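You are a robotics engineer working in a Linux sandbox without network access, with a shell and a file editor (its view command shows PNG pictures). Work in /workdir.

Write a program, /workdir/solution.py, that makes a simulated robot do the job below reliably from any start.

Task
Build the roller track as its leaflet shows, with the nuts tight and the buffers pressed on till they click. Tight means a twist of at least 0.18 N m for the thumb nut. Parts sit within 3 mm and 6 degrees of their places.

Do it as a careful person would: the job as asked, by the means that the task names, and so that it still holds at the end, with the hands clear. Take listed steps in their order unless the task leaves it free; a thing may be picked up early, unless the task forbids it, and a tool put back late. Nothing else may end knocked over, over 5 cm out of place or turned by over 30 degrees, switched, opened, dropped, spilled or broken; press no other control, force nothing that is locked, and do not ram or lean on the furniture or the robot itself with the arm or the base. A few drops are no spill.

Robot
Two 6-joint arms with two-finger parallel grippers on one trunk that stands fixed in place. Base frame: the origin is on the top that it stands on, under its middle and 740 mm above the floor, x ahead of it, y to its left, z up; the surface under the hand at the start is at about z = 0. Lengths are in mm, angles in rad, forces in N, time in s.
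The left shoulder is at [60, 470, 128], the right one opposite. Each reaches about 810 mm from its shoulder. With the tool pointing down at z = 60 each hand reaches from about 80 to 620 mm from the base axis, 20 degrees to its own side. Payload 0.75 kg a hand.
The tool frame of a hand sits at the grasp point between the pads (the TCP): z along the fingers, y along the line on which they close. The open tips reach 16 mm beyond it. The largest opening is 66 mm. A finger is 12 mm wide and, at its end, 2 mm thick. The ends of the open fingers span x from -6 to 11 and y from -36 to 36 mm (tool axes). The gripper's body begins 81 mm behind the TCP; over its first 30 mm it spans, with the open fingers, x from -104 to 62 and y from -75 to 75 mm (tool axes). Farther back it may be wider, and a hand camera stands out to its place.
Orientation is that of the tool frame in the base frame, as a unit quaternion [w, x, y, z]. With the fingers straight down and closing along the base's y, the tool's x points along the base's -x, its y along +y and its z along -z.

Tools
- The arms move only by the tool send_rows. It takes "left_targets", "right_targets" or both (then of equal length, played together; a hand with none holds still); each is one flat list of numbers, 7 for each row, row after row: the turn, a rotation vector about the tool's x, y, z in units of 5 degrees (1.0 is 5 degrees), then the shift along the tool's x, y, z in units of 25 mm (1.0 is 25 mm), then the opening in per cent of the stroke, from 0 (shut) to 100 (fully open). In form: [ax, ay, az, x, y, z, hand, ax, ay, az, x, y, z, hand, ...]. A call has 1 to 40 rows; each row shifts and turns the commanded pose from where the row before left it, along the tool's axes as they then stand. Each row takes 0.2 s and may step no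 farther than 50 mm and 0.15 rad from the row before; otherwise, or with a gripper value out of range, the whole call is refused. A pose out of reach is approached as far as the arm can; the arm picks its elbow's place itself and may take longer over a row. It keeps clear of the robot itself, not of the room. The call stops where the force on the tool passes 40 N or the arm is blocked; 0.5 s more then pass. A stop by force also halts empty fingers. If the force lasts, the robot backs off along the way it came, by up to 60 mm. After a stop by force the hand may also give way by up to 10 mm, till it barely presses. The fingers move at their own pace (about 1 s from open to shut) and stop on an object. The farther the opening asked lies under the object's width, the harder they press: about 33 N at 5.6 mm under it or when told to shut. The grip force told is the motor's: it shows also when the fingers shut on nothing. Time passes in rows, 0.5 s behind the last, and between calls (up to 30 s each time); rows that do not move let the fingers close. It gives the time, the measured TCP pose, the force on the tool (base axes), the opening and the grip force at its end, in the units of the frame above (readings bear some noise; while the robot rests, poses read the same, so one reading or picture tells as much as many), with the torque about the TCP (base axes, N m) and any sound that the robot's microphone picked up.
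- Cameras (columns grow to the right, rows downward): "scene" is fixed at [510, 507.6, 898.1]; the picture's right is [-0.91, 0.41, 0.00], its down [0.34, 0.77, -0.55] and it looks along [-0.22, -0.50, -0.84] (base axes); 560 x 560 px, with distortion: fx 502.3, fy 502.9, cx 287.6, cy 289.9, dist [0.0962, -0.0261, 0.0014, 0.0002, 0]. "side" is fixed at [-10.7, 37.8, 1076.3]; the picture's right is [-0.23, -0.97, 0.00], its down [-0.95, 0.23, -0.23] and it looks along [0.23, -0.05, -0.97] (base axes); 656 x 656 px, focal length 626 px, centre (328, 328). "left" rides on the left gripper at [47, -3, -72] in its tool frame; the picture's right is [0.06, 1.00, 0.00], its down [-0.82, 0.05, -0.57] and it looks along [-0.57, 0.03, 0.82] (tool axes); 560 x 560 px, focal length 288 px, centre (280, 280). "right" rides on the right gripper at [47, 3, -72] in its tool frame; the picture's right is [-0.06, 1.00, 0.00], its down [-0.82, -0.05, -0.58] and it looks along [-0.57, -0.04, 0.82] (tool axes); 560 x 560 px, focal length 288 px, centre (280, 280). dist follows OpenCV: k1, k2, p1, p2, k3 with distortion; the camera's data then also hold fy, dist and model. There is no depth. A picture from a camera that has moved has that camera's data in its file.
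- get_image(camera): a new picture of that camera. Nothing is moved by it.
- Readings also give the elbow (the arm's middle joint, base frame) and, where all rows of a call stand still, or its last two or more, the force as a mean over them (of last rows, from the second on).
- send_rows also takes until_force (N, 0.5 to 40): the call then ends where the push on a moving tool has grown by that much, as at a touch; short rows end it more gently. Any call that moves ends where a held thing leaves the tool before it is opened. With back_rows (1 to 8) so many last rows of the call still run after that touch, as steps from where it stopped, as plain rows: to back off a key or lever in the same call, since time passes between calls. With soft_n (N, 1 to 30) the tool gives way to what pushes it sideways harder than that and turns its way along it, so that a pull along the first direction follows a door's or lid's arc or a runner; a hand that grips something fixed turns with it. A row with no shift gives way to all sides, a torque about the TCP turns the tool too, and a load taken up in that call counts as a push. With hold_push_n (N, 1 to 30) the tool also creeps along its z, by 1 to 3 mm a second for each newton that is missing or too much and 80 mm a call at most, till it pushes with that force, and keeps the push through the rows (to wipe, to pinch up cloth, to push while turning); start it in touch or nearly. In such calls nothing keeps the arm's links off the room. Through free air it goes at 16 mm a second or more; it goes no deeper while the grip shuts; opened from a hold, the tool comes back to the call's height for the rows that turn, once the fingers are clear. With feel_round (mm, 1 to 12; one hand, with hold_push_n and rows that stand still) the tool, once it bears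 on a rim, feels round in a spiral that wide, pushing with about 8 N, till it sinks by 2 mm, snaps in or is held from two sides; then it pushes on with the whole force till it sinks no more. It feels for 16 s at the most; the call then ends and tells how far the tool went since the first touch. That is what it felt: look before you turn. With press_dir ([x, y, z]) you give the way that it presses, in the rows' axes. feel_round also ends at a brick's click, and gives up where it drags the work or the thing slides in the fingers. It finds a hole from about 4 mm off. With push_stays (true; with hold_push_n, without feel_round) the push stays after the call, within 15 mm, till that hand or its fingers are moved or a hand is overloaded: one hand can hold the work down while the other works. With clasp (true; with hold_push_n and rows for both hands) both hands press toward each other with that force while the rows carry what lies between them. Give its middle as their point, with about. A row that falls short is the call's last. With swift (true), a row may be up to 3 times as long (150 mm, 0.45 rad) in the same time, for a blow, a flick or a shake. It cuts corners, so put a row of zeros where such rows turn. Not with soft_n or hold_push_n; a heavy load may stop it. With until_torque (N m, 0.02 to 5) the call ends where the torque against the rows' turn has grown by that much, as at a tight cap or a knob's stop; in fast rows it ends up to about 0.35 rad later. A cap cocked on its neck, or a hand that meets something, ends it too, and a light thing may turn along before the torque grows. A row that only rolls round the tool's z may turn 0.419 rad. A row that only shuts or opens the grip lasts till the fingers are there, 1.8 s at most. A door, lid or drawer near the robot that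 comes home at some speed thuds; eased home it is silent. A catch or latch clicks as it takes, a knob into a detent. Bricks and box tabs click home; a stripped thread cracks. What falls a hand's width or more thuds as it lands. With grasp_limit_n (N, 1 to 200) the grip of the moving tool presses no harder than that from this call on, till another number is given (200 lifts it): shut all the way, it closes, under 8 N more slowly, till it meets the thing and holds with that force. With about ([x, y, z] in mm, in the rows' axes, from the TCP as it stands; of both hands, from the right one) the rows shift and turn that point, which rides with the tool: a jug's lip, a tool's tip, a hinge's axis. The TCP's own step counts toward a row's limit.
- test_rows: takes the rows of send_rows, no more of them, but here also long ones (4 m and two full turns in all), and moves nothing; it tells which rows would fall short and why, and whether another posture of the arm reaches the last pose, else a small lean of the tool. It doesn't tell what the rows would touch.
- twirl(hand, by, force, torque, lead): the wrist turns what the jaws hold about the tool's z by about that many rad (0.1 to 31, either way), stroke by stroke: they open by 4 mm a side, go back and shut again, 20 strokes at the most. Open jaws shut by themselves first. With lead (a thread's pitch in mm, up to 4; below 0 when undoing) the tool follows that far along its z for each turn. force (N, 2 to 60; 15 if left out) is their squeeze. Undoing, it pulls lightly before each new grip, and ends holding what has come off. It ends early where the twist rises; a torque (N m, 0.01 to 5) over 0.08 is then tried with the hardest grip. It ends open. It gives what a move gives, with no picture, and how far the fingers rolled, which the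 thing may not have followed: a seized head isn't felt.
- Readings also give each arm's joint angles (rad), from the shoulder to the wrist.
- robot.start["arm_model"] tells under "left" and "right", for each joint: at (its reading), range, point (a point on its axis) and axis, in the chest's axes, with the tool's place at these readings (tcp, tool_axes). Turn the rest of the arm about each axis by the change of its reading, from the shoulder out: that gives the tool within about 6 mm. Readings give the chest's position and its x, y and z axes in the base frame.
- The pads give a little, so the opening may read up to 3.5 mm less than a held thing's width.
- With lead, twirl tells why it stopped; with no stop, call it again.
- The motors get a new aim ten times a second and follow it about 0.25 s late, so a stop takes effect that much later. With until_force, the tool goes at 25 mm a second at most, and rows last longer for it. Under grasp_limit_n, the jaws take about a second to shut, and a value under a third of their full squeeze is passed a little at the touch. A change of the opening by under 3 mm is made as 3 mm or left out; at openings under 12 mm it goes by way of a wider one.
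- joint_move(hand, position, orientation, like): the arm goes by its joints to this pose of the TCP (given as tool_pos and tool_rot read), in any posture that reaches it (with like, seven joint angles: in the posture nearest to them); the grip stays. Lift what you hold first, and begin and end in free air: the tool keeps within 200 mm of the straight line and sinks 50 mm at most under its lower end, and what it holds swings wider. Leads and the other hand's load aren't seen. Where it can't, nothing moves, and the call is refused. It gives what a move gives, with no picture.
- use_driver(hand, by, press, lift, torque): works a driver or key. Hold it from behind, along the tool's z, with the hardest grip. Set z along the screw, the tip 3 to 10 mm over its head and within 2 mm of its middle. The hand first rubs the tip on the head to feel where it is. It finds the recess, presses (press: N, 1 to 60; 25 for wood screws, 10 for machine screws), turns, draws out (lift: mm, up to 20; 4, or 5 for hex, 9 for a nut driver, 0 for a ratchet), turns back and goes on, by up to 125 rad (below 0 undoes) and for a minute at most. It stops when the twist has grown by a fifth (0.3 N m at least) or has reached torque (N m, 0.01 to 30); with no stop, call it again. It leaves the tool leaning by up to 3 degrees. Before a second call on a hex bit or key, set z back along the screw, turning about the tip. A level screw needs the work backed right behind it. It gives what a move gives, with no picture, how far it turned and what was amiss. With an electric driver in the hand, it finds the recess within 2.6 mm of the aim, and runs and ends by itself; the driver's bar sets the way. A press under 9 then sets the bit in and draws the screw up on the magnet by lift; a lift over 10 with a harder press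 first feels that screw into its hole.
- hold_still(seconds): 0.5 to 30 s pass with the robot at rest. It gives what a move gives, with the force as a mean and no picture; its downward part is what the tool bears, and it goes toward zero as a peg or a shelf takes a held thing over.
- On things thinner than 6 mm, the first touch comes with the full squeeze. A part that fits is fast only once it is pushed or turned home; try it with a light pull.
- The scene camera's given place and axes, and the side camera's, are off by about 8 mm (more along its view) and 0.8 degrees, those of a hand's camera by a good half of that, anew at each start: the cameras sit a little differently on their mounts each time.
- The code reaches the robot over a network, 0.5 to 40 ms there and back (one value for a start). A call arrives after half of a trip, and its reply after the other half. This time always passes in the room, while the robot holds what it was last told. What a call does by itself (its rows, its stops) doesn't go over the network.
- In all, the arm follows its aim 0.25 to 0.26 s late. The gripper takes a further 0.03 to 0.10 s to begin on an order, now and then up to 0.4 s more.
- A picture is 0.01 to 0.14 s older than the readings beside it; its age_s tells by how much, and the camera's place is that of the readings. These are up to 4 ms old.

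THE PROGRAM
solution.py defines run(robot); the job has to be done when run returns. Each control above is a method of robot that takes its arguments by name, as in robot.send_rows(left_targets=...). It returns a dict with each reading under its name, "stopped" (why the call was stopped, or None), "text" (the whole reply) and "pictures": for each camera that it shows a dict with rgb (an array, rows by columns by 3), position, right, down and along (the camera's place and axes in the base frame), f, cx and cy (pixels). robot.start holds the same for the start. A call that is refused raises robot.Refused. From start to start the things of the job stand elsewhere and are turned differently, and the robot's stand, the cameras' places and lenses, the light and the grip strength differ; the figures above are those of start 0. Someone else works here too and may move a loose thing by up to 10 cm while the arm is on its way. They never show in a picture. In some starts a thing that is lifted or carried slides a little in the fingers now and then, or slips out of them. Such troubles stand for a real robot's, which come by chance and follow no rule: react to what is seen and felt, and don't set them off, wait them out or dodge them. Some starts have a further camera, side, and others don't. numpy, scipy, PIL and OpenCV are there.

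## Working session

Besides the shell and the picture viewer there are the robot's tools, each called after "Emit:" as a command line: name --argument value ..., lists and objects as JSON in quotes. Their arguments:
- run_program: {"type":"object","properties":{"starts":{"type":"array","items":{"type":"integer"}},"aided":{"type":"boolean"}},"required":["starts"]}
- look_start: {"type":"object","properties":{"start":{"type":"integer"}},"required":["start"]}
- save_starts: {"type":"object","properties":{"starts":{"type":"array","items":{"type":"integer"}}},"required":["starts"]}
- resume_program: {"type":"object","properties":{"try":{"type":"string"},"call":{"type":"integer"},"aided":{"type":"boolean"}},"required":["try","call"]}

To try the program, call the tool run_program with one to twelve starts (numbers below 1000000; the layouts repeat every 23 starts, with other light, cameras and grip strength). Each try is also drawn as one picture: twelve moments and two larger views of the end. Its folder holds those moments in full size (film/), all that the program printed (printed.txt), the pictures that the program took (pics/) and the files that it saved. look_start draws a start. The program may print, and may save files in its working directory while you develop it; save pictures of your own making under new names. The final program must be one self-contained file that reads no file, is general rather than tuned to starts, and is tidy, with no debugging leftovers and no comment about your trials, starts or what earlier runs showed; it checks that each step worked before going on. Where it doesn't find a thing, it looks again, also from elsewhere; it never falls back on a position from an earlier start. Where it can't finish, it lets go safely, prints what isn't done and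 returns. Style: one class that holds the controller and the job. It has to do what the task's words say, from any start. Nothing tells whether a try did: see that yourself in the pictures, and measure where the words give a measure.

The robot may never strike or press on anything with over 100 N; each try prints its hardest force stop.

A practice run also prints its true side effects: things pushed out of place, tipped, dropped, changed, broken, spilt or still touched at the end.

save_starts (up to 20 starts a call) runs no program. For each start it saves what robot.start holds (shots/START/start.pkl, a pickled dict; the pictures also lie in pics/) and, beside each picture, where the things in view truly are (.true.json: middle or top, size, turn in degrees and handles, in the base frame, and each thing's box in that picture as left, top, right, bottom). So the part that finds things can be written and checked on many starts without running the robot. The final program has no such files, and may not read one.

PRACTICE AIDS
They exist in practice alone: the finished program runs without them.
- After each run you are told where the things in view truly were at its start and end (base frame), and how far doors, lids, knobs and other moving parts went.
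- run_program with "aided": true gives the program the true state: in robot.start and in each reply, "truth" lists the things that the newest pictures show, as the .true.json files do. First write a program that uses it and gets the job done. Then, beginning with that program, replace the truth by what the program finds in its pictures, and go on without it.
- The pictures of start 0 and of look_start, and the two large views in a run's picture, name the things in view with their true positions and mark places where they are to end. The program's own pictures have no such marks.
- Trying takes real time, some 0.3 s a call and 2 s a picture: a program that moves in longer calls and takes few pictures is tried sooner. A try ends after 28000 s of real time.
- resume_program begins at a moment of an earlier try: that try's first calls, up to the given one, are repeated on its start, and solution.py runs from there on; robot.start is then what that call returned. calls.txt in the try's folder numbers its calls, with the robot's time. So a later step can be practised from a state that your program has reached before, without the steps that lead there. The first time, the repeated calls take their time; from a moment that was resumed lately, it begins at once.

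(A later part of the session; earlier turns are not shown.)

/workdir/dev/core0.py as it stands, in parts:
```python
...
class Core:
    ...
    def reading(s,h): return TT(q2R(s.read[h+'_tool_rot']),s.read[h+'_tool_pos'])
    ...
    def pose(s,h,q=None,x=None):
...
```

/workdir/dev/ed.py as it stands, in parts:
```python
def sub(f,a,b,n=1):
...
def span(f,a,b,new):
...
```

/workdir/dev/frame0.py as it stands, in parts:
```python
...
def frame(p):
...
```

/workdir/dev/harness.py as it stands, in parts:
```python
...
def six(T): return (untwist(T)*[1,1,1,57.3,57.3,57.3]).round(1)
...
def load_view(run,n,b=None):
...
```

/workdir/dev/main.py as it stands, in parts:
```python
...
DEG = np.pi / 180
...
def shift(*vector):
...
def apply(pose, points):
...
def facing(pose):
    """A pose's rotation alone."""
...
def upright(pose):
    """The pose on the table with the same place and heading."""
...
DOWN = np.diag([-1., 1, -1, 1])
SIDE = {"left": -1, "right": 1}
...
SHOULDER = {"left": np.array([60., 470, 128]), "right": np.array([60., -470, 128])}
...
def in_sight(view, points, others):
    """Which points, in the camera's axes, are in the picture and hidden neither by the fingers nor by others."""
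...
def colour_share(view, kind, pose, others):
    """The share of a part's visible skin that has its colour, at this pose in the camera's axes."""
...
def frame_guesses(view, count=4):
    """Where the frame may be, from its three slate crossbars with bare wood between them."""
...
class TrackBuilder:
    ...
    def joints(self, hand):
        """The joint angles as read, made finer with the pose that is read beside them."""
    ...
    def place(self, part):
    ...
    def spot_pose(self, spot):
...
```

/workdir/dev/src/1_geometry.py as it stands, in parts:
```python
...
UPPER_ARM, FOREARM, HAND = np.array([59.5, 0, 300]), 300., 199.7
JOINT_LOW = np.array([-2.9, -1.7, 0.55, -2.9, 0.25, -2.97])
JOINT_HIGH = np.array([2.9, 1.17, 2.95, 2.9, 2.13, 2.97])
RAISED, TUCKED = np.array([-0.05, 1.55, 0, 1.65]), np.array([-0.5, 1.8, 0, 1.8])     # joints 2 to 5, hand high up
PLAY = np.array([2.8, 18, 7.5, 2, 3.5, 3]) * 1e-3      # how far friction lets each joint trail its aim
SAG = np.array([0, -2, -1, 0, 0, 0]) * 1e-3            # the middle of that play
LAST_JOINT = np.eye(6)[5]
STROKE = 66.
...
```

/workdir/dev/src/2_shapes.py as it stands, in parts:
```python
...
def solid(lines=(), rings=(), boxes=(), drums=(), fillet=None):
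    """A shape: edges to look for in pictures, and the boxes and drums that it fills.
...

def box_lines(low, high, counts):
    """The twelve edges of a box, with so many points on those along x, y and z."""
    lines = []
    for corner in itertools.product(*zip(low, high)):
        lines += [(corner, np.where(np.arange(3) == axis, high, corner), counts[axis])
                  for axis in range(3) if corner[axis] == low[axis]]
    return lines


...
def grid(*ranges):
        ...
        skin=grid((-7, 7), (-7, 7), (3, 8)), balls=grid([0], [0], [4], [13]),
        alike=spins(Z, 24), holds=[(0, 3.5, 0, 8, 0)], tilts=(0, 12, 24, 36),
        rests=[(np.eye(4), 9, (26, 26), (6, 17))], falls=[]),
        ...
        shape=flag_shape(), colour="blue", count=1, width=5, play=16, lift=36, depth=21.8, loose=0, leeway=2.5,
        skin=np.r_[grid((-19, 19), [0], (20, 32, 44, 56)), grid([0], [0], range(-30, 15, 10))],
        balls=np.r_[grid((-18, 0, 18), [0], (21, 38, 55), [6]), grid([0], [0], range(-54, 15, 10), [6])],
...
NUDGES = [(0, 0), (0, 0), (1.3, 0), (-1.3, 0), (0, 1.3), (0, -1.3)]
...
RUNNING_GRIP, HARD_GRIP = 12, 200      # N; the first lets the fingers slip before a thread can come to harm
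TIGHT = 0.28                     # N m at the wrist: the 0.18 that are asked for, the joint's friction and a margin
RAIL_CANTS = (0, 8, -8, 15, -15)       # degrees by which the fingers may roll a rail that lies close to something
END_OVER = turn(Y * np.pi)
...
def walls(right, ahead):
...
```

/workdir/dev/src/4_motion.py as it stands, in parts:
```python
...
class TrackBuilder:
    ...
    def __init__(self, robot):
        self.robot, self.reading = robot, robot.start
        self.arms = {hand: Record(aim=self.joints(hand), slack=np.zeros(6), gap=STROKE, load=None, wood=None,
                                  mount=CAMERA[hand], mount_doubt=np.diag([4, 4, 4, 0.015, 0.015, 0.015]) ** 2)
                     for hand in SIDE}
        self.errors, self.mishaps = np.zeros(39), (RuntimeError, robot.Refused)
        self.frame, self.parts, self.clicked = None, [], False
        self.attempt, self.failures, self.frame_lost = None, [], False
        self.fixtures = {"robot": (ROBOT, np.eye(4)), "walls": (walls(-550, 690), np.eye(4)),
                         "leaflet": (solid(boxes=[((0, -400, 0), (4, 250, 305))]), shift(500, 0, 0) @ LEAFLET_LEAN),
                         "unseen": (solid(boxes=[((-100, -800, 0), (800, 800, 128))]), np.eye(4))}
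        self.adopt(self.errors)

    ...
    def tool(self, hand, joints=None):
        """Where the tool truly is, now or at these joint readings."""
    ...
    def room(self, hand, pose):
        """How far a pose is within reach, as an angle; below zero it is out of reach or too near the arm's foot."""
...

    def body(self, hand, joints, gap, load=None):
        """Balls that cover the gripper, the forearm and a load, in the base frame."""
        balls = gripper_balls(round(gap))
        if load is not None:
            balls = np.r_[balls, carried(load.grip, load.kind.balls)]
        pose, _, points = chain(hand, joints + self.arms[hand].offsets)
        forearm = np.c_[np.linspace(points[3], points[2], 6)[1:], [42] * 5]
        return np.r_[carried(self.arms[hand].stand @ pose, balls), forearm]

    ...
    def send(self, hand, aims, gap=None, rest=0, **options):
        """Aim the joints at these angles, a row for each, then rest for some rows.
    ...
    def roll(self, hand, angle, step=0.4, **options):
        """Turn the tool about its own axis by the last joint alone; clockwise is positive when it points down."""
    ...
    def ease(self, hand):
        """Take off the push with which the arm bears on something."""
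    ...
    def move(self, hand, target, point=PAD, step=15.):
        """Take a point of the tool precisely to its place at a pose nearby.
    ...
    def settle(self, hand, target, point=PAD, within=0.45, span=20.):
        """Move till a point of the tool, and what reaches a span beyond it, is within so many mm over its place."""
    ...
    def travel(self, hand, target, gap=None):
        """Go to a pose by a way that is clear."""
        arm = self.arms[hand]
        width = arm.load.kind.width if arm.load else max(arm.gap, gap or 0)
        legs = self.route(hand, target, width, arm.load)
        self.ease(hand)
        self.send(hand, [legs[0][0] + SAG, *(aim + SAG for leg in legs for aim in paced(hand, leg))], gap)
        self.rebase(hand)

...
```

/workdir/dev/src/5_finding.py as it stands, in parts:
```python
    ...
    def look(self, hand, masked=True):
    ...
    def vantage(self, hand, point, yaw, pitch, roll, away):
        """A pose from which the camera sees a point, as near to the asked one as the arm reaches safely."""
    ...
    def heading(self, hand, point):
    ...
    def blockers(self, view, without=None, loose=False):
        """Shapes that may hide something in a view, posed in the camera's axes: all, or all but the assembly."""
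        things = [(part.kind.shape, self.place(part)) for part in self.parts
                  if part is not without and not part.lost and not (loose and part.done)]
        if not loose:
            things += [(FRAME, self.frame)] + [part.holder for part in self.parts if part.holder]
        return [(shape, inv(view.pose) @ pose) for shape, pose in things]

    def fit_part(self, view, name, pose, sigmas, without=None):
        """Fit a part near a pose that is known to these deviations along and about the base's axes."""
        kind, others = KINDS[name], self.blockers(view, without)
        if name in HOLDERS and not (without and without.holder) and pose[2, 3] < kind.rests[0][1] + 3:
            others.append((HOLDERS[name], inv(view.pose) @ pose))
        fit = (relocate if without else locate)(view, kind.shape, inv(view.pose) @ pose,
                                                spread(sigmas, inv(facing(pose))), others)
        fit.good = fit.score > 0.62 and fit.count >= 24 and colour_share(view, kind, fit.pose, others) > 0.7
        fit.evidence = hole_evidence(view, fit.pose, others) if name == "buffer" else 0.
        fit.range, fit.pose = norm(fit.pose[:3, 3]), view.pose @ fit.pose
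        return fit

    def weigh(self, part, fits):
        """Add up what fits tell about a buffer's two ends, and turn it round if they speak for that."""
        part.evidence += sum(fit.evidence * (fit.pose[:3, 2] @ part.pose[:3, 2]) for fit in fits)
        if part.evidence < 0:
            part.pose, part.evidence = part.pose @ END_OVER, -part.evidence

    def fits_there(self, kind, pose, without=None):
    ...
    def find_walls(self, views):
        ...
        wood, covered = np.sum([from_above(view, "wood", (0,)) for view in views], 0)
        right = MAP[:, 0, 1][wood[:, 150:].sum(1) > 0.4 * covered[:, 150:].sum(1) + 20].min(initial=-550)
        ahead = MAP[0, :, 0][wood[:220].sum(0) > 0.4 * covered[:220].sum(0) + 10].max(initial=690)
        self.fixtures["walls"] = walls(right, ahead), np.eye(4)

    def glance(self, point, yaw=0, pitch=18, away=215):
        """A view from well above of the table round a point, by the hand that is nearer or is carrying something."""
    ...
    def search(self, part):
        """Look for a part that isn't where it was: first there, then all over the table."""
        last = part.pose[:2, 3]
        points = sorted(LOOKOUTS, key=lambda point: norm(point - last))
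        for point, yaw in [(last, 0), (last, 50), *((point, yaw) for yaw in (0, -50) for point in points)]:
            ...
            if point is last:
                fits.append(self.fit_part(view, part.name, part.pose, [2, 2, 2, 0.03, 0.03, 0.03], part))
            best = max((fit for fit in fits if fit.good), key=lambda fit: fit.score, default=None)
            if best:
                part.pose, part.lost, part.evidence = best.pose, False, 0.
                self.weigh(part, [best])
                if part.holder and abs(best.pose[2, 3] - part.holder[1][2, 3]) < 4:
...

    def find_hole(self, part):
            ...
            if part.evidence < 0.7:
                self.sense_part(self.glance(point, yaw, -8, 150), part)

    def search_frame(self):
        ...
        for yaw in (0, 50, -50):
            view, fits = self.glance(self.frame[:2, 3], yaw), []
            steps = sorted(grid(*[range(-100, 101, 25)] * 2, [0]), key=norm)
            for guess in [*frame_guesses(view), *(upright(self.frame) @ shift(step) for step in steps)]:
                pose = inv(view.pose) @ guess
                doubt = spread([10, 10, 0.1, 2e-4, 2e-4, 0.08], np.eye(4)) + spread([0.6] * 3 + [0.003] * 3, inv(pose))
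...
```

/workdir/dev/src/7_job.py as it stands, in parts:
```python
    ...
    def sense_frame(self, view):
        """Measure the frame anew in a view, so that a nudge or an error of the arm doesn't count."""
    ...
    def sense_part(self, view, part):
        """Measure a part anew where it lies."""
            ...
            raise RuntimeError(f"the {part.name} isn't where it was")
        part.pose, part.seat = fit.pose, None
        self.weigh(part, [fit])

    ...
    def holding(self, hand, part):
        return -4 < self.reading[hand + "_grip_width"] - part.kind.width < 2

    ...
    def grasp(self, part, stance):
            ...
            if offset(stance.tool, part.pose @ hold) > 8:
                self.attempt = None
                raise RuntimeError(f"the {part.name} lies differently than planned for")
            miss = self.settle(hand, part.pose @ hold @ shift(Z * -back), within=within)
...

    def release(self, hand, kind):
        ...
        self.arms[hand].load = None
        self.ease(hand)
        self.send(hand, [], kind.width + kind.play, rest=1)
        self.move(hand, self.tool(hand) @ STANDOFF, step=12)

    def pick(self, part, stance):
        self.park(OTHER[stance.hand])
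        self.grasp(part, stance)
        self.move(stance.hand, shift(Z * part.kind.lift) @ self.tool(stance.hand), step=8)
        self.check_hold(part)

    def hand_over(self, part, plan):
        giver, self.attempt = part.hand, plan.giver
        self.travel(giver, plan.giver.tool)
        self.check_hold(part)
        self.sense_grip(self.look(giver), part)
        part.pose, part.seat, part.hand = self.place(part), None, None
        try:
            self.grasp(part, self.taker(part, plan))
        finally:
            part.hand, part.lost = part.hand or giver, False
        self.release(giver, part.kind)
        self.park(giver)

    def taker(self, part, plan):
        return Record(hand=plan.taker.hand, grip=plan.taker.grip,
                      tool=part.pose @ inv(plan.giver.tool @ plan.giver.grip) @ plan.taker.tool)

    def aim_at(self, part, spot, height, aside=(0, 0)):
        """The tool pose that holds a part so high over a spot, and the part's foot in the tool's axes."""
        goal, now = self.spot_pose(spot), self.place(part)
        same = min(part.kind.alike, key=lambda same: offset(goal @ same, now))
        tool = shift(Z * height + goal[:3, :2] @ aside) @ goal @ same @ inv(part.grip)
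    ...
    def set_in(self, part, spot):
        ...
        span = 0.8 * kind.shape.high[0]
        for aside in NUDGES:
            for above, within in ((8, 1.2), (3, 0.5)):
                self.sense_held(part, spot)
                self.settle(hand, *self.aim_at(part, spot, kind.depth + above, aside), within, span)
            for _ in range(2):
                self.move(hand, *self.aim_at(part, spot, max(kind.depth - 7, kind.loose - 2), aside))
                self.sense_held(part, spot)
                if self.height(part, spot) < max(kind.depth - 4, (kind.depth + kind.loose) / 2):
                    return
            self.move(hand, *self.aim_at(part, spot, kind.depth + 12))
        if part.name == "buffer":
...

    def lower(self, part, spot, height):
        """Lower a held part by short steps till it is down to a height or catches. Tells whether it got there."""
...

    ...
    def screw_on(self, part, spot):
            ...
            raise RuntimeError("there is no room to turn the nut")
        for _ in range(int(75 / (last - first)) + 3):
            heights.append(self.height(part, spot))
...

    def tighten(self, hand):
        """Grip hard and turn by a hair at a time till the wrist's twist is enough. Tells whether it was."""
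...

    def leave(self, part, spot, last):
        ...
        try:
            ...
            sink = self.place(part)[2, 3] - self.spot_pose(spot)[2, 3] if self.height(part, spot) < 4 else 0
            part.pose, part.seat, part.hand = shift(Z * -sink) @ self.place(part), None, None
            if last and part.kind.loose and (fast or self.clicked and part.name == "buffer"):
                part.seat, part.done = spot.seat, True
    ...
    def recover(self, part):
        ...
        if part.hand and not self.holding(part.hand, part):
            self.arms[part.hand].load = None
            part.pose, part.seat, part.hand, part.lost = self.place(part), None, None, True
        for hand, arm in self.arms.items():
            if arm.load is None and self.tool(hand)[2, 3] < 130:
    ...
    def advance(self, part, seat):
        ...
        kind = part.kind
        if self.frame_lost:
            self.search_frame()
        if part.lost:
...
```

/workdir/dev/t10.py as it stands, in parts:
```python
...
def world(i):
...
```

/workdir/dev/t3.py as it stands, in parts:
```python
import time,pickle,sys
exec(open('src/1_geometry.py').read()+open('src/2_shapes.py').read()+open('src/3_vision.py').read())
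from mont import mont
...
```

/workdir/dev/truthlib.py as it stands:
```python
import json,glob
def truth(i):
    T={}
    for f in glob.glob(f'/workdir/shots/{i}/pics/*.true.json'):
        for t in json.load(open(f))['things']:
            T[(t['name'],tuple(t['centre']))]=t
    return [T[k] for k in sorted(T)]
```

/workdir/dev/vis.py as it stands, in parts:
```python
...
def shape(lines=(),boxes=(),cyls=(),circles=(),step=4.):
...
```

```bash
cd /workdir/dev; export OMP_NUM_THREADS=1; python - <<'E'
from harness import *
for run,ns in (('021_start39',(447,456,466,479,502,590,602)),('021_start44',(561,563,569,571,573,578,582,584,641,654))):
  for n in ns:
    v,b=load_view(run,n);p=[p for p in b.parts if p.hand][0]
    t=min([x for x in v.truth if 'rail' in x['name']],key=lambda x:-x['centre'][2]);f=[x for x in v.truth if 'frame' in x['name']][0]
    print(n,b.joints(v.hand).round(2),'rail',t['centre'],t['yaw'],t['tilt'],'est',six(b.place(p)),'frame',f['centre'][:2],f['yaw'],six(b.frame)[[0,1,5]])
E
K=1.4 python show.py 021_start44 569 641
```

```text
447 [ 0.98  0.59  1.15 -0.05  1.44 -0.5 ] rail [347.0, -58.0, 84.0] 81.0 1 est [350.6 -59.6  84.8  -1.2   1.3  82.6] frame [260.0, -78.0] -94.0 [263.5 -77.6 -94.1]
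456 [ 0.99  0.55  1.18 -0.04  1.41 -0.59] rail [340.0, -55.0, 93.0] 89.0 3 est [344.2 -56.2  92.5   0.2  -0.6  87.1] frame [260.0, -78.0] -94.0 [264.2 -78.4 -94.1]
466 [ 0.97  0.51  1.29 -0.    1.29 -0.58] rail [340.0, -55.0, 84.0] 87.0 1 est [343.4 -55.1  83.4   0.8  -1.4  87. ] frame [260.0, -78.0] -94.0 [263.8 -77.8 -94.3]
479 [ 0.97  0.52  1.23 -0.01  1.36 -0.59] rail [341.0, -55.0, 93.0] 87.0 0 est [344.5 -54.9  93.3   0.1   0.3  87.3] frame [260.0, -78.0] -94.0 [264.4 -78.  -94.2]
502 [ 0.93  0.42  1.42  0.1   1.14 -0.7 ] rail [339.0, -57.0, 92.0] 88.0 0 est [342.  -58.   91.7   0.4  -0.2  87.7] frame [260.0, -78.0] -94.0 [264.  -77.8 -94.1]
590 [ 0.93  0.42  1.42  0.11  1.12 -0.65] rail [341.0, -54.0, 93.0] 86.0 0 est [344.2 -54.1  92.4   0.3   0.1  85.7] frame [260.0, -78.0] -94.0 [263.9 -77.5 -94. ]
602 [ 0.93  0.43  1.45  0.11  1.08 -0.66] rail [341.0, -55.0, 77.0] 86.0 0 est [344.3 -54.9  77.2   0.2   0.   85.9] frame [260.0, -78.0] -94.0 [264.3 -77.6 -94. ]
561 [0.91 0.54 1.23 0.26 1.11 2.51] rail [363.0, -2.0, 90.0] -86.0 1 est [366.3   0.6  89.3   0.9  -0.5  93.9] frame [285.0, -37.0] -86.0 [289.5 -34.1 -86.3]
563 [0.91 0.54 1.23 0.25 1.1  2.51] rail [363.0, -4.0, 93.0] -86.0 0 est [366.8  -0.7  92.5  -0.1  -0.3  93.8] frame [285.0, -37.0] -86.0 [291.5 -34.  -86.4]
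569 [0.9  0.54 1.25 0.27 1.07 2.49] rail [365.0, -4.0, 86.0] -86.0 1 est [369.   -0.6  85.8  -0.8   0.6  93.8] frame [285.0, -37.0] -86.0 [292.5 -34.1 -86.4]
571 [0.9  0.54 1.26 0.27 1.06 2.49] rail [366.0, -4.0, 85.0] -86.0 0 est [369.8  -1.2  84.7  -0.9   0.5  93.9] frame [285.0, -37.0] -86.0 [292.4 -34.  -86.4]
573 [0.9  0.55 1.21 0.27 1.13 2.5 ] rail [365.0, -4.0, 94.0] -87.0 1 est [369.3  -0.7  94.1   1.2  -0.4  93.6] frame [285.0, -37.0] -86.0 [292.4 -33.7 -86.4]
578 [0.9  0.53 1.25 0.28 1.08 2.49] rail [366.0, -3.0, 92.0] -86.0 0 est [369.5   0.3  92.1  -0.1   0.2  93.9] frame [285.0, -37.0] -86.0 [293.9 -33.7 -86.4]
582 [0.9  0.53 1.27 0.29 1.05 2.47] rail [366.0, -4.0, 87.0] -86.0 1 est [370.1  -0.9  86.7  -0.9   0.4  93.7] frame [285.0, -37.0] -86.0 [293.9 -33.7 -86.4]
584 [0.9  0.54 1.27 0.29 1.04 2.47] rail [367.0, -4.0, 85.0] -86.0 0 est [370.6  -1.3  84.7  -0.9   0.5  93.7] frame [285.0, -37.0] -86.0 [293.8 -33.7 -86.4]
641 [0.88 0.51 1.34 0.34 0.97 2.42] rail [367.0, -4.0, 85.0] -86.0 0 est [371.1  -0.7  84.4  -1.2   0.4  93.7] frame [285.0, -37.0] -86.0 [295.9 -33.3 -86.4]
654 [0.88 0.51 1.35 0.35 0.95 2.41] rail [369.0, -4.0, 85.0] -86.0 0 est [372.4  -0.6  84.2  -0.8  -0.1  93.8] frame [285.0, -37.0] -86.0 [295.9 -33.4 -86.5]
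```

View /tmp/a.png

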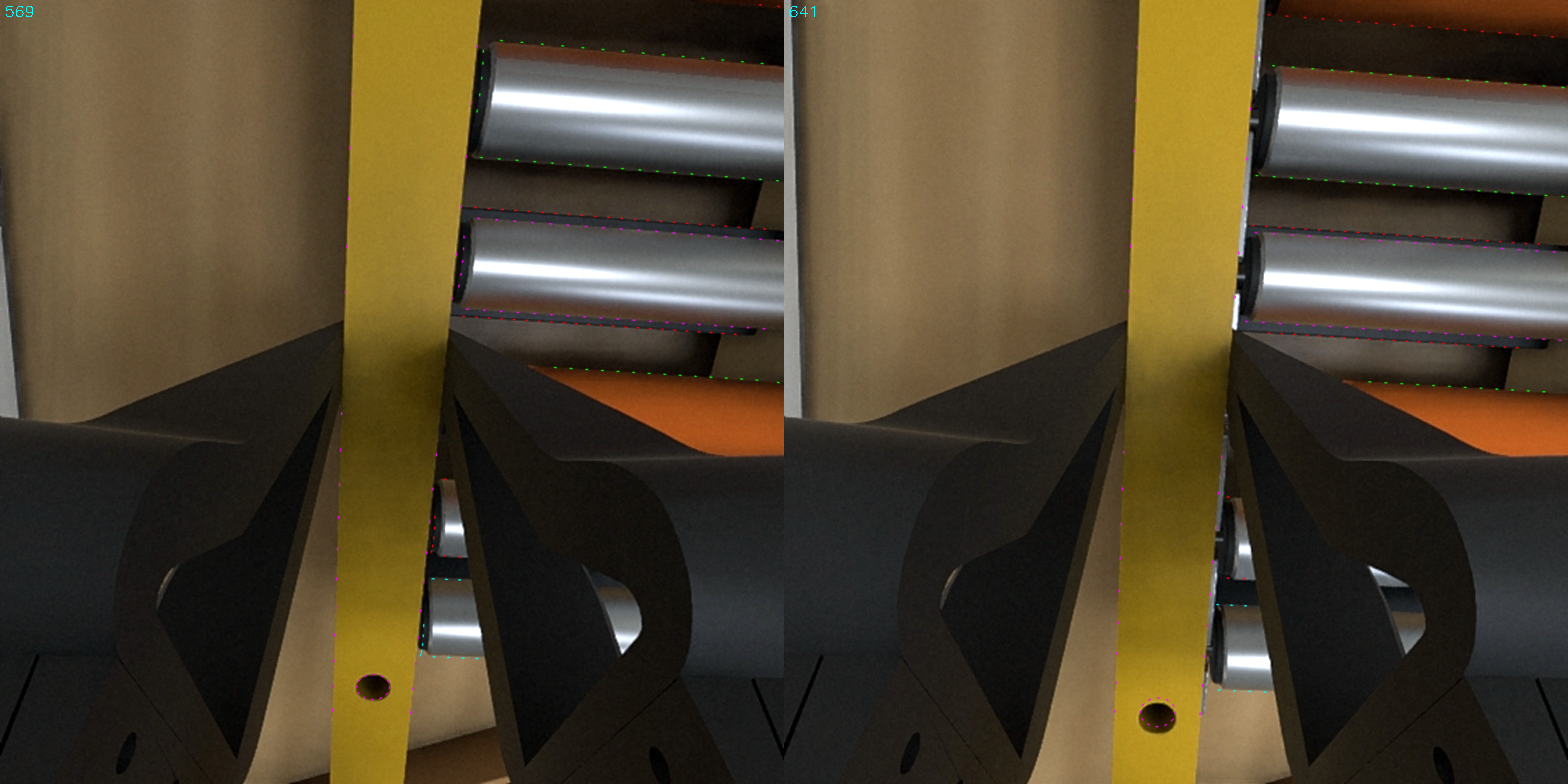

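```bash
cd /workdir/dev; cat ed.py; cat mk.sh
python - <<'E'
from ed import *
# 1 elbow
sub('1_geometry.py','JOINT_LOW = np.array([-2.9, -1.7, 0.55,','JOINT_LOW = np.array([-2.9, -0.44, 0.55,')
sub('1_geometry.py','np.array([-0.5, 1.8, 0, 1.8]) ','np.array([-0.35, 1.7, 0, 1.8])')
sub('1_geometry.py','LAST_JOINT =','HIGH = SAG - PLAY * (0, 0.7, 0.7, 0, 0, 0)             # a lead under which the arm trails above its way, not below\nLAST_JOINT =')
sub('4_motion.py','[1:], [42] * 5]','[1:], [42, 42, 42, 55, 76]]')
sub('4_motion.py','walls(-550, 690)','walls(-585, 690)')
sub('5_finding.py','.min(initial=-550)','.min(initial=-585)')
sub('4_motion.py','[legs[0][0] + SAG, *(aim + SAG for leg','[legs[0][0] + HIGH, *(aim + HIGH for leg')
# 2 buffer width
sub('7_job.py','''        return -4 < self.reading[hand + "_grip_width"] - part.kind.width < 2''','''        """Whether the fingers' gap is the part's width, less what the pads and a rubber buffer give."""
        give = 7.5 if part.name == "buffer" else 4
        return -give < self.reading[hand + "_grip_width"] - part.kind.width < 2''')
# 4 flag skin
sub('2_shapes.py','skin=np.r_[grid((-19, 19), [0], (20, 32, 44, 56)), grid([0], [0], range(-30, 15, 10))],','skin=grid(range(-18, 19, 6), [0], [59]),')
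sub('5_finding.py','''        fit.good = fit.score > 0.62 and fit.count >= 24 and colour_share(view, kind, fit.pose, others) > 0.7
''','''        share = 0.35 if without and fit.score > 0.8 else 0.7
        fit.good = fit.score > 0.62 and fit.count >= 24 and colour_share(view, kind, fit.pose, others) > share
''')
# 5 grown occluder
sub('2_shapes.py','def box_lines(','''def grown(shape, by):
    return solid(boxes=shape.boxes + [[-by], [by]],
                 drums=[(axis, middle, radius + by, half + by, 0) for axis, middle, radius, half, _ in shape.drums])


def box_lines(''')
sub('5_finding.py','''        things = [(part.kind.shape, self.place(part)) for part in self.parts
''','''        things = [(grown(part.kind.shape, 2.5 if part.hand else 0), self.place(part)) for part in self.parts
''')
sub('7_job.py','''        for aside in NUDGES:
''','''        for aside in NUDGES:
            if part.name == "rail":
                peeks = (self.aim_at(part, spot, kind.lift, (0, y))[0] for y in (-25, 25))     # it hides its studs
                self.move(hand, max(peeks, key=lambda peek: self.room(hand, peek)))
''')
sub('7_job.py','''                if self.height(part, spot) < max(kind.depth - 4, (kind.depth + kind.loose) / 2):
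                    return
''','''                if self.entered(part, spot):
                    return
''')
sub('7_job.py','''    def lower(self''','''    def entered(self, part, spot):
        """Whether a part has begun to go into its place. A nut sinks hardly at all, but its stud's tip centres it."""
        height, depth = self.height(part, spot), part.kind.depth
        if part.name == "thumb nut":
            return height < depth - 1 or height < depth and norm((self.place(part) - self.spot_pose(spot))[:2, 3]) < 1.3
        return height < depth - 5

    def lower(self''')
# 7
sub('7_job.py','''                self.attempt = None
            except self.mishaps''','''                self.attempt, part.mishaps = None, 0
            except self.mishaps''')
E
grep -n "height < depth - 5" src/7_job.py; python -c "print([(k,max(d-4,(d+l)/2),d-5,max(d-7,l-2)) for k,d,l in (('roller',11,0),('buffer',16.5,5),('plate',33.5,0),('rail',26.2,0),('flag',21.8,0))])"
```

```text
def sub(f,a,b,n=1):
    f='/workdir/dev/'+f;s=open(f).read();assert s.count(a)>=1,(f,a);open(f,'w').write(s.replace(a,b) if n==0 else s.replace(a,b,n))
def span(f,a,b,new):
    f='/workdir/dev/'+f;s=open(f).read();i=s.index(a);j=s.index(b,i) if b else len(s);open(f,'w').write(s[:i]+new+s[j:])
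#!/bin/sh
cat /workdir/dev/src/*.py > /workdir/dev/main.py && python -m py_compile /workdir/dev/main.py
[('roller', 7, 6, 4), ('buffer', 12.5, 11.5, 9.5), ('plate', 29.5, 28.5, 26.5), ('rail', 22.2, 21.2, 19.2), ('flag', 17.8, 16.8, 14.8)]Traceback (most recent call last):
  File "<stdin>", line 3, in <module>
  File "/workdir/dev/ed.py", line 2, in sub
    f='/workdir/dev/'+f;s=open(f).read();assert s.count(a)>=1,(f,a);open(f,'w').write(s.replace(a,b) if n==0 else s.replace(a,b,n))
                          ~~~~^^^
FileNotFoundError: [Errno 2] No such file or directory: '/workdir/dev/1_geometry.py'
```

```bash
cd /workdir/dev; sed -i "s#f='/workdir/dev/'+f;#f='/workdir/dev/'+('src/' if f[0].isdigit() else '')+f;#" ed.py
python - <<'E'
from ed import *
# 1 elbow
sub('1_geometry.py','JOINT_LOW = np.array([-2.9, -1.7, 0.55,','JOINT_LOW = np.array([-2.9, -0.44, 0.55,')
sub('1_geometry.py','np.array([-0.5, 1.8, 0, 1.8]) ','np.array([-0.35, 1.7, 0, 1.8])')
sub('1_geometry.py','LAST_JOINT =','HIGH = SAG - PLAY * (0, 0.7, 0.7, 0, 0, 0)             # a lead under which the arm trails above its way, not below\nLAST_JOINT =')
sub('4_motion.py','[1:], [42] * 5]','[1:], [42, 42, 42, 55, 76]]')
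sub('4_motion.py','walls(-550, 690)','walls(-585, 690)')
sub('5_finding.py','.min(initial=-550)','.min(initial=-585)')
sub('4_motion.py','[legs[0][0] + SAG, *(aim + SAG for leg','[legs[0][0] + HIGH, *(aim + HIGH for leg')
# 2 buffer width
sub('7_job.py','''        return -4 < self.reading[hand + "_grip_width"] - part.kind.width < 2''','''        """Whether the fingers' gap is the part's width, less what the pads and a rubber buffer give."""
        give = 7.5 if part.name == "buffer" else 4
        return -give < self.reading[hand + "_grip_width"] - part.kind.width < 2''')
# 4 flag skin
sub('2_shapes.py','skin=np.r_[grid((-19, 19), [0], (20, 32, 44, 56)), grid([0], [0], range(-30, 15, 10))],','skin=grid(range(-18, 19, 6), [0], [59]),')
sub('5_finding.py','''        fit.good = fit.score > 0.62 and fit.count >= 24 and colour_share(view, kind, fit.pose, others) > 0.7
''','''        share = 0.35 if without and fit.score > 0.8 else 0.7
        fit.good = fit.score > 0.62 and fit.count >= 24 and colour_share(view, kind, fit.pose, others) > share
''')
# 5 grown occluder
sub('2_shapes.py','def box_lines(','''def grown(shape, by):
    return solid(boxes=shape.boxes + [[-by], [by]],
                 drums=[(axis, middle, radius + by, half + by, 0) for axis, middle, radius, half, _ in shape.drums])


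def box_lines(''')
sub('5_finding.py','''        things = [(part.kind.shape, self.place(part)) for part in self.parts
''','''        things = [(grown(part.kind.shape, 2.5 if part.hand else 0), self.place(part)) for part in self.parts
''')
sub('7_job.py','''        for aside in NUDGES:
''','''        for aside in NUDGES:
            if part.name == "rail":
                peeks = (self.aim_at(part, spot, kind.lift, (0, y))[0] for y in (-25, 25))     # it hides its studs
                self.move(hand, max(peeks, key=lambda peek: self.room(hand, peek)))
''')
sub('7_job.py','''                if self.height(part, spot) < max(kind.depth - 4, (kind.depth + kind.loose) / 2):
                    return
''','''                if self.entered(part, spot):
                    return
''')
sub('7_job.py','''    def lower(self''','''    def entered(self, part, spot):
        """Whether a part has begun to go into its place. A nut sinks hardly at all, but its stud's tip centres it."""
        height, depth = self.height(part, spot), part.kind.depth
        if part.name == "thumb nut":
            return height < depth - 1 or height < depth and norm((self.place(part) - self.spot_pose(spot))[:2, 3]) < 1.3
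        return height < depth - 4

    def lower(self''')
# 7
sub('7_job.py','''                self.attempt = None
            except self.mishaps''','''                self.attempt, part.mishaps = None, 0
            except self.mishaps''')
E
sh mk.sh; cd ../runs; for s in 39 44; do echo == $s; n=$(grep -n "mishap.*thumb nut" 021_start$s/log.txt | head -1 | cut -d: -f1); m=$(head -$n 021_start$s/log.txt | grep -n "plan thumb" | tail -1 | cut -d: -f1); sed -n "$m,$((n+12))p" 021_start$s/log.txt | grep -v "\] frame\|settle\|roll" | cut -c1-130; done
```

```text
== 39
  plan thumb nut at [106.  59.   9.] left cost 1.0 tilt 0 direct
    [841] part 0.83/58 True d [-0.2 -0.1  0.2 -0.1 -0.   0. ]
    [843] part 0.79/58 True d [ 0.   0.4  0.6 -0.   0.  -0. ]
    [849] grip 0.87/40 d [-0.7 -0.  -0.8 -0.   1.4  0. ] w 24.0 in frame [-122.8   75.6  105.5]
    [852] grip 0.90/40 d [-1.3  0.   1.9 -0.1 -2.8 -0. ] w 24.0 in frame [-122.7   78.3   90.9]
    [861] grip 0.88/40 d [  1.8  -0.   -0.2   0.  -12.    0. ] w 24.2 in frame [-122.1   78.9   86.3]
  !! mishap [861] RuntimeError: the thumb nut or the frame has shifted ['mount:1635', 'advance:1616', 'set_in:1468', 'sense_held:1
== checkpoint 861 t=1239.3 real=1743 cpu=207 thumb nut
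  plan thumb nut at [350.  39.  86.] left cost 4.7 tilt 13 via [105.  60.   9.]
    [864] grip 0.87/40 d [ 0.1  0.  -0.1  0.  -0.4 -0. ] w 24.0 in frame [-123.7 -166.5   41.5]
    [866] lower True F [1.0, 1.6, 5.9] h 0.4
    [866] home True F [1.0, 1.6, 5.9] h 0.4
    [870] part 0.94/48 True d [-0.6  0.1  0.6 -0.  -0.  -0. ]
== checkpoint 870 t=1252.5 real=1761 cpu=209 thumb nut
  plan thumb nut at [104.  60.  10.] left cost 0.9 tilt 0 direct
    [873] part 0.85/57 True d [ 0.3  0.1  0.  -0.  -0.   0. ]
    [875] part 0.87/57 True d [-0.3  0.2  0.3 -0.  -0.   0. ]
== 44
  plan thumb nut at [121.  46.  10.] left cost 1.0 tilt 0 direct
    [910] part 0.84/57 True d [ 0.  -0.5  0.  -0.1 -0.  -0. ]
    [912] part 0.81/57 True d [ 0.1 -0.1  0.  -0.1 -0.   0. ]
    [918] grip 0.86/41 d [-0.5  0.  -0.1 -0.  -1.1 -0. ] w 26.0 in frame [-120.5  -77.8   99.1]
    [920] grip 0.88/41 d [-0.1  0.   0.1 -0.  -0.3 -0. ] w 26.0 in frame [-120.   -77.6   93.2]
    [923] grip 0.89/41 d [ 0.5 -0.1  0.  -0.  -1.7  0. ] w 26.0 in frame [-120.9  -77.6   84.7]
    [925] grip 0.91/41 d [ 0.2 -0.  -0.  -0.  -1.3  0. ] w 26.0 in frame [-120.7  -77.3   84.9]
    [927] grip 0.88/41 d [ 0.1  0.1  0.1 -0.  -0.4 -0. ] w 26.0 in frame [-121.3  -78.6   90.2]
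    [930] grip 0.84/42 d [-0.   0.   0.1 -0.  -0.3 -0. ] w 26.0 in frame [-120.2  -78.    94.4]
    [940] grip 0.85/42 d [ 0.5 -0.1 -0.  -0.  -0.9  0. ] w 26.0 in frame [-120.4  -78.    85.5]
    [942] grip 0.87/42 d [ 0.  -0.  -0.  -0.  -0.2 -0. ] w 26.0 in frame [-120.4  -77.6   85.5]
    [944] grip 0.84/42 d [ 0.6  0.   2.2 -0.  -0.3 -0. ] w 25.8 in frame [-119.9  -78.1   87.8]
    [946] grip 0.84/42 d [-0.2  0.   0.4  0.  -0.6 -0. ] w 25.8 in frame [-119.7  -78.1   92.8]
    [950] grip 0.84/40 d [-1.2  0.   0.3 -0.  -1.2 -0. ] w 24.0 in frame [-120.4  -77.7   85.1]
    [952] grip 0.80/41 d [ 0.1 -0.   0.2 -0.  -1.4  0. ] w 24.0 in frame [-120.6  -77.5   85.4]
    [954] grip 0.76/41 d [ 0.6  0.   2.2 -0.  -0.  -0. ] w 24.0 in frame [-119.7  -77.6   88.8]
    [959] grip 0.80/41 d [-0.1  0.   0.3 -0.  -0.2 -0. ] w 24.0 in frame [-122.9  -78.2   92.3]
    [969] grip 0.79/41 d [ 1.1 -0.1  0.4 -0.  -0.9  0. ] w 24.0 in frame [-120.5  -77.4   85.1]
    [971] grip 0.89/41 d [ 0.1 -0.  -0.2 -0.  -0.4 -0. ] w 24.0 in frame [-120.8  -77.5   85.4]
    [973] grip 0.76/41 d [ 0.1 -0.  -0.1  0.  -0.6  0. ] w 24.0 in frame [-121.2  -77.7   87.7]
    [976] grip 0.79/41 d [ 0.  -0.   0.1 -0.  -0.3 -0. ] w 24.0 in frame [-120.1  -77.5   94.9]
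    [980] grip 0.86/42 d [ 0.1 -0.  -0.3  0.  -0.8  0. ] w 24.0 in frame [-120.8  -77.5   85.3]
    [982] grip 0.86/42 d [-0.4  0.  -1.7  0.  -0.6 -0. ] w 24.2 in frame [-120.4  -77.6   85.1]
    [984] grip 0.86/41 d [ 0.  -0.  -0.5 -0.  -0.3 -0. ] w 24.0 in frame [-121.   -77.4   85.7]
    [987] grip 0.77/41 d [ 0.1  0.  -0.  -0.  -0.1 -0. ] w 24.0 in frame [-121.5  -78.9   95.5]
    [997] grip 0.89/41 d [ 0.3 -0.1  0.9 -0.  -0.5  0. ] w 24.0 in frame [-120.7  -78.1   85.3]
    [999] grip 0.88/41 d [-0.3  0.  -0.7 -0.  -0.4 -0. ] w 24.2 in frame [-120.4  -77.4   85.3]
  !! mishap [1000] RuntimeError: the thumb nut won't go in ['mount:1635', 'advance:1616', 'set_in:1474']
== checkpoint 1000 t=1482.9 real=2206 cpu=347 thumb nut
  plan thumb nut at [199.  81.  88.] left cost 4.6 tilt 15 via [120.  30.   9.]
    [1003] grip 0.81/41 d [-0.   0.   0.6 -0.  -0.2 -0. ] w 24.0 in frame [ -70.6 -161.1   45.2]
    [1006] lower True F [2.3, 3.8, 16.1] h 0.4
    [1006] home True F [2.3, 3.8, 16.1] h 0.4
    [1010] part 0.95/46 True d [ 0.   0.2  0.9 -0.   0.  -0. ]
== checkpoint 1010 t=1495.6 real=2222 cpu=348 thumb nut
  plan thumb nut at [120.  30.  10.] left cost 1.0 tilt 0 direct
    [1013] part 0.86/58 True d [ 0.4 -0.1 -0.3 -0.1 -0.   0. ]
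    [1015] part 0.83/57 True d [-0.4  0.2  0.  -0.   0.  -0. ]
```

```bash
cd /workdir/dev; python - <<'E'
from ed import *
sub('7_job.py','''            return height < depth - 1 or height < depth and norm((self.place(part) - self.spot_pose(spot))[:2, 3]) < 1.3
''','''            beside = norm((self.place(part) - self.spot_pose(spot))[:2, 3])
            return height < (depth + 1 if beside < 1.3 else depth - 1)
''')
sub('2_shapes.py','holds=[(0, 3.5, 0, 8, 0)]','holds=[(0, 3.5, 1.5, 8, 0)]')
sub('2_shapes.py','RAIL_CANTS =','NUT_HOLD = shift(0, 0, 11.5) @ DOWN     # a nut\'s pose in the tool\'s axes while it is turned\nRAIL_CANTS =')
span('7_job.py','''        for _ in range(int(75 / (last - first)) + 3):''','''    def tighten''','''        self.ease(hand)
        self.move(hand, shift(Z * -1.5) @ self.tool(hand))
        for _ in range(int(75 / (last - first)) + 3):
            heights.append(self.height(part, spot))
            if seated and heights[-1] < 2.5 and self.tighten(hand):
                return True
            if len(heights) > 25 / (last - first) and heights[-1] > kind.loose - 1:
                break
            self.send(hand, [], 0, rest=1, grasp_limit_n=RUNNING_GRIP)
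            seated = self.roll(hand, last - SIDE[hand] * self.joints(hand)[5], 0.4 if heights[-1] > 2.5 else 0.2,
                               until_torque=0.11)
            self.put(part, shift(Z * (heights[-1] - 0.5)) @ self.spot_pose(spot))
            if not self.holding(hand, part):
                raise RuntimeError("the fingers slid off the nut")
            self.arms[hand].load = None
            self.send(hand, [], kind.width + kind.play, rest=1)
            self.roll(hand, first - SIDE[hand] * self.joints(hand)[5])
            self.centre_on(hand, part)
        return False

    def centre_on(self, hand, part):
        """Look at a nut between the open fingers, and bring the tool's axis onto its own."""
        view, before = self.look(hand), self.place(part)
        self.sense_frame(view)
        self.sense_part(view, part)
        if norm((part.pose - before)[:2, 3]) > 6:
            raise RuntimeError("the nut or the frame has shifted")
        goal = shift(part.pose[:3, 3] + Z) @ facing(upright(self.tool(hand) @ NUT_HOLD)) @ inv(NUT_HOLD)
        self.settle(hand, goal, NUT_HOLD[:3, 3], within=0.8, span=1)

''')
sub('4_motion.py','''    def body(self''','''    def put(self, part, pose):
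        """Note where a part lies; one that lies on the frame goes where the frame goes."""
        local = inv(self.frame) @ pose
        riding = (abs(local[:2, 3]) < (168, 87)).all() and local[2, 3] > 30
        part.pose, part.seat, part.hand = pose, local if riding else None, None

    def body(self''')
sub('7_job.py','''        part.pose, part.seat = fit.pose, None
        self.weigh''','''        self.put(part, fit.pose)
        self.weigh''')
sub('7_job.py','''        part.pose, part.seat, part.hand = self.place(part), None, None
        try:''','''        self.put(part, self.place(part))
        try:''')
sub('7_job.py','''            part.pose, part.seat, part.hand = shift(Z * -sink) @ self.place(part), None, None
''','''            self.put(part, shift(Z * -sink) @ self.place(part))
''')
sub('7_job.py','''            self.arms[part.hand].load = None
            part.pose, part.seat, part.hand, part.lost = self.place(part), None, None, True
''','''            self.arms[part.hand].load, part.lost = None, True
            self.put(part, self.place(part))
''')
sub('7_job.py','''        if self.frame_lost:
''','''        if self.frame_lost or part.lost:
''')
sub('5_finding.py','''            part.pose, part.evidence = part.pose @ END_OVER, -part.evidence
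''','''            part.evidence = -part.evidence
            self.put(part, part.pose @ END_OVER)
''')
sub('5_finding.py','''        last = part.pose[:2, 3]
''','''        last = self.place(part)[:2, 3]
''')
sub('5_finding.py','fits.append(self.fit_part(view, part.name, part.pose, [2','fits.append(self.fit_part(view, part.name, self.place(part), [2')
sub('5_finding.py','''                part.pose, part.lost, part.evidence = best.pose, False, 0.
''','''                part.lost, part.evidence = False, 0.
                self.put(part, best.pose)
''')
sub('5_finding.py','''            for guess in [*frame_guesses(view), *(upright(self.frame) @ shift(step) for step in steps)]:
''','''            guesses = [upright(self.frame) @ shift(step) for step in steps]
            for guess in (guesses[0], *frame_guesses(view), *guesses[1:]):
''')
sub('5_finding.py','view, fits = self.glance(self.frame[:2, 3], yaw), []','view = self.glance(self.frame[:2, 3], yaw)')
E
sh mk.sh; cat t10.py
```

```text
from harness import *
from truthlib import truth
WALL=dict(zip(range(23),[-605,-670,-640,-700,-650,-640,-690,-640,-630,-630,-588,-615,-565,-625,-680,-750,-615,-790,-560,-660,-660,-670,-655]))
class Fake:
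    class Refused(Exception): pass
    def __init__(s): s.start=pickle.load(open('/workdir/shots/1/start.pkl','rb'))
def world(i):
    b=Dev(Proxy(Fake()));del b.fixtures['unseen'];b.fixtures['walls']=walls(WALL[i],720),np.eye(4)
    for t in truth(i):
        c=np.array(t['centre'],float);yaw=t.get('yaw',t.get('turn',0))*DEG;n=t['name']
        if n=='track frame': b.frame=shift(c[0],c[1],0)@turn(Z*yaw);continue
        n={'guide rail':'rail','route flag':'flag','rubber buffer':'buffer'}.get(n,n)
        P=shift(c)@turn(Z*(yaw+(90*DEG if 'roller' in n or n=='buffer' else 0)))@KINDS[n].rests[0][0]
        b.parts.append(new_part(n,P))
    R=[p.pose for p in b.parts if 'roller' in p.name];b.fixtures['tray']=TRAY,shift(*np.mean(R,0)[:2,3],0)@facing(upright(R[0]))
    rails=[p.pose for p in b.parts if p.name=='rail'];xm=max(apply(r,[[136,0,0],[-136,0,0]])[:,0].max() for r in rails)
    b.fixtures['leaflet']=LEAFLET,shift(max(xm+36,510),-60,0)@LEAFLET_LEAN
    return b
if __name__=='__main__':
  for i in map(int,sys.argv[1:]):
    b=world(i);t0=time.time();out=[];first={p.name:p.pose for p in b.parts}
    for name,seats in STEPS.items():
        seats=sorted(seats,key=lambda s:(b.frame@s)[1,3])
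        for seat in seats:
            c=[p for p in b.parts if p.name==name and not p.done]
            if not c: c=[new_part(name,first[name])];b.parts+=c
            p=min(c,key=lambda p:p.pose[0,3]);txt=''
            for k in range(3):
                try: pl=b.plan(p,seat)
                except RuntimeError as e:
                    ch={(h,k):g for h in SIDE for k,(g,_) in enumerate(grips(name))};txt+=f'NONE(s{len(b.stances(p,b.place(p),ch))},e{len(b.stances(p,b.frame@seat,ch))})@{b.place(p)[:2,3].round()}>{(b.frame@seat)[:2,3].round()}';break
                txt+=f'{pl.stance.hand[0]}{pl.cost:.1f}'+('^' if pl.spot.air else '')
                if pl.spot.air: p.hand=pl.taker.hand;p.grip=pl.taker.grip
                else: p.hand=None;p.seat=pl.spot.seat;p.pose=b.spot_pose(pl.spot)
                if pl.spot.seat is seat: break
            p.hand=None;p.seat=seat;p.done=True;out.append(name[:2]+':'+txt)
    print(i,' '.join(out),round(time.time()-t0),flush=True)
```

```bash
cd /workdir/dev; export OMP_NUM_THREADS=1; python - <<'E'
from ed import *
sub('5_finding.py','''                self.sense_part(self.glance(point, yaw, -8, 150), part)
''','''                view = self.glance(point, yaw, -8, 150)
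                if in_sight(view, apply(inv(view.pose) @ part.pose, part.kind.skin), self.blockers(view, part)).all():
                    self.sense_part(view, part)
''')
E
sh mk.sh; sed -i 's/walls(WALL\[i\],720)/walls(-638,740)/' t10.py; cat > t34.py <<'E'
from t10 import *
v0,_=load_view('021_start45',860)
for i in range(23):
    b=world(i);out=[]
    for p in b.parts:
        if p.name!='buffer': continue
        point=p.pose[:3,3];ahead=point-min(SHOULDER.values(),key=lambda s:norm(point-s))
        along=(np.arctan2(*p.pose[1::-1,2])-np.arctan2(*ahead[1::-1]))/DEG;w=[]
        for yaw in sorted((along+np.array([0,180,30,210,-30,150])+180)%360-180,key=abs)[::2]:
            pt=np.r_[point[:2],0];hand=min(SIDE,key=lambda h:norm(pt-SHOULDER[h]))
            try: T=b.vantage(hand,pt,b.heading(hand,pt)+yaw,-8,0,150)
            except RuntimeError: w.append('X');continue
            v0.pose=T@b.arms[hand].camera;P=inv(v0.pose)@p.pose;eye=inv(P)[:3,3];face=20*np.sign(eye[2])*Z
            s=in_sight(v0,apply(P,p.kind.skin),b.blockers(v0,p)).all()
            slant,span=abs(eye[2]-face[2])/norm(eye-face),norm(eye-face)
            w.append(f'{s*np.clip((slant-.3)/.3,0,1)*min(1,250/span)**2:.1f}')
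        out.append(f'{point[:2].round()} {" ".join(w)}')
    print(i,out)
E
python t34.py
```

```text
0 ['[  49. -158.] 0.5 0.9 0.6', '[137.  22.] 0.5 0.8 0.6']
1 ['[ 365. -146.] 0.5 0.6 0.9', '[ 483. -266.] 0.5 0.6 0.7']
2 ['[  57. -118.] 0.5 0.6 0.0', '[ 267. -286.] X 0.5 0.9']
3 ['[ 122. -136.] 0.5 0.6 0.9', '[ 250. -463.] 0.0 0.0 0.9']
4 ['[ 419. -523.] 0.6 0.3 0.3', '[ 498. -406.] 0.7 0.5 0.9']
5 ['[ 213. -285.] 0.9 0.9 0.6', '[ 350. -365.] 0.6 0.5 1.0']
6 ['[ 335. -562.] 0.0 X 0.9', '[ 530. -392.] 0.5 0.5 0.7']
7 ['[ 100. -220.] 1.0 0.6 0.9', '[ 242. -328.] 0.0 1.0 0.9']
8 ['[ 188. -377.] 0.1 1.0 0.6', '[ 320. -339.] 0.9 0.5 0.9']
9 ['[  73. -323.] 0.0 1.0 0.9', '[ 456. -347.] 0.9 0.6 0.5']
10 ['[ 163. -244.] 1.0 0.9 0.5', '[ 460. -381.] 0.5 0.9 0.6']
11 ['[ 491. -520.] 0.6 0.5 0.3', '[ 516. -270.] 0.5 0.6 X']
12 ['[  96. -333.] 0.0 0.9 0.9', '[ 228. -320.] 0.0 0.0 0.7']
13 ['[ 220. -482.] 0.0 0.0 0.9', '[ 314. -330.] X 0.6 0.9']
14 ['[119. -15.] 0.5 0.9 0.6', '[ 525. -286.] 0.6 0.5 0.1']
15 ['[ 182. -569.] 0.0 X 0.9', '[ 448. -490.] 0.9 0.5 0.6']
16 ['[  34. -165.] 0.0 0.5 0.3', '[ 195. -481.] 0.0 1.0 1.0']
17 ['[ 254. -483.] 0.0 1.0 0.9', '[ 571. -520.] 0.9 0.9 0.0']
18 ['[ 128. -289.] 0.0 1.0 0.9', '[ 557. -492.] 0.9 0.5 0.0']
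19 ['[ 184. -386.] 0.0 1.0 0.9', '[ 620. -321.] 0.5 0.7 0.0']
20 ['[  54. -277.] 1.0 0.9 0.6', '[ 298. -449.] 0.0 0.6 0.9']
21 ['[ 199. -394.] 0.0 0.0 0.6', '[ 236. -283.] 0.0 0.5 0.9']
22 ['[ 155. -217.] 0.0 0.5 0.9', '[ 537. -320.] 0.5 0.6 0.7']
```

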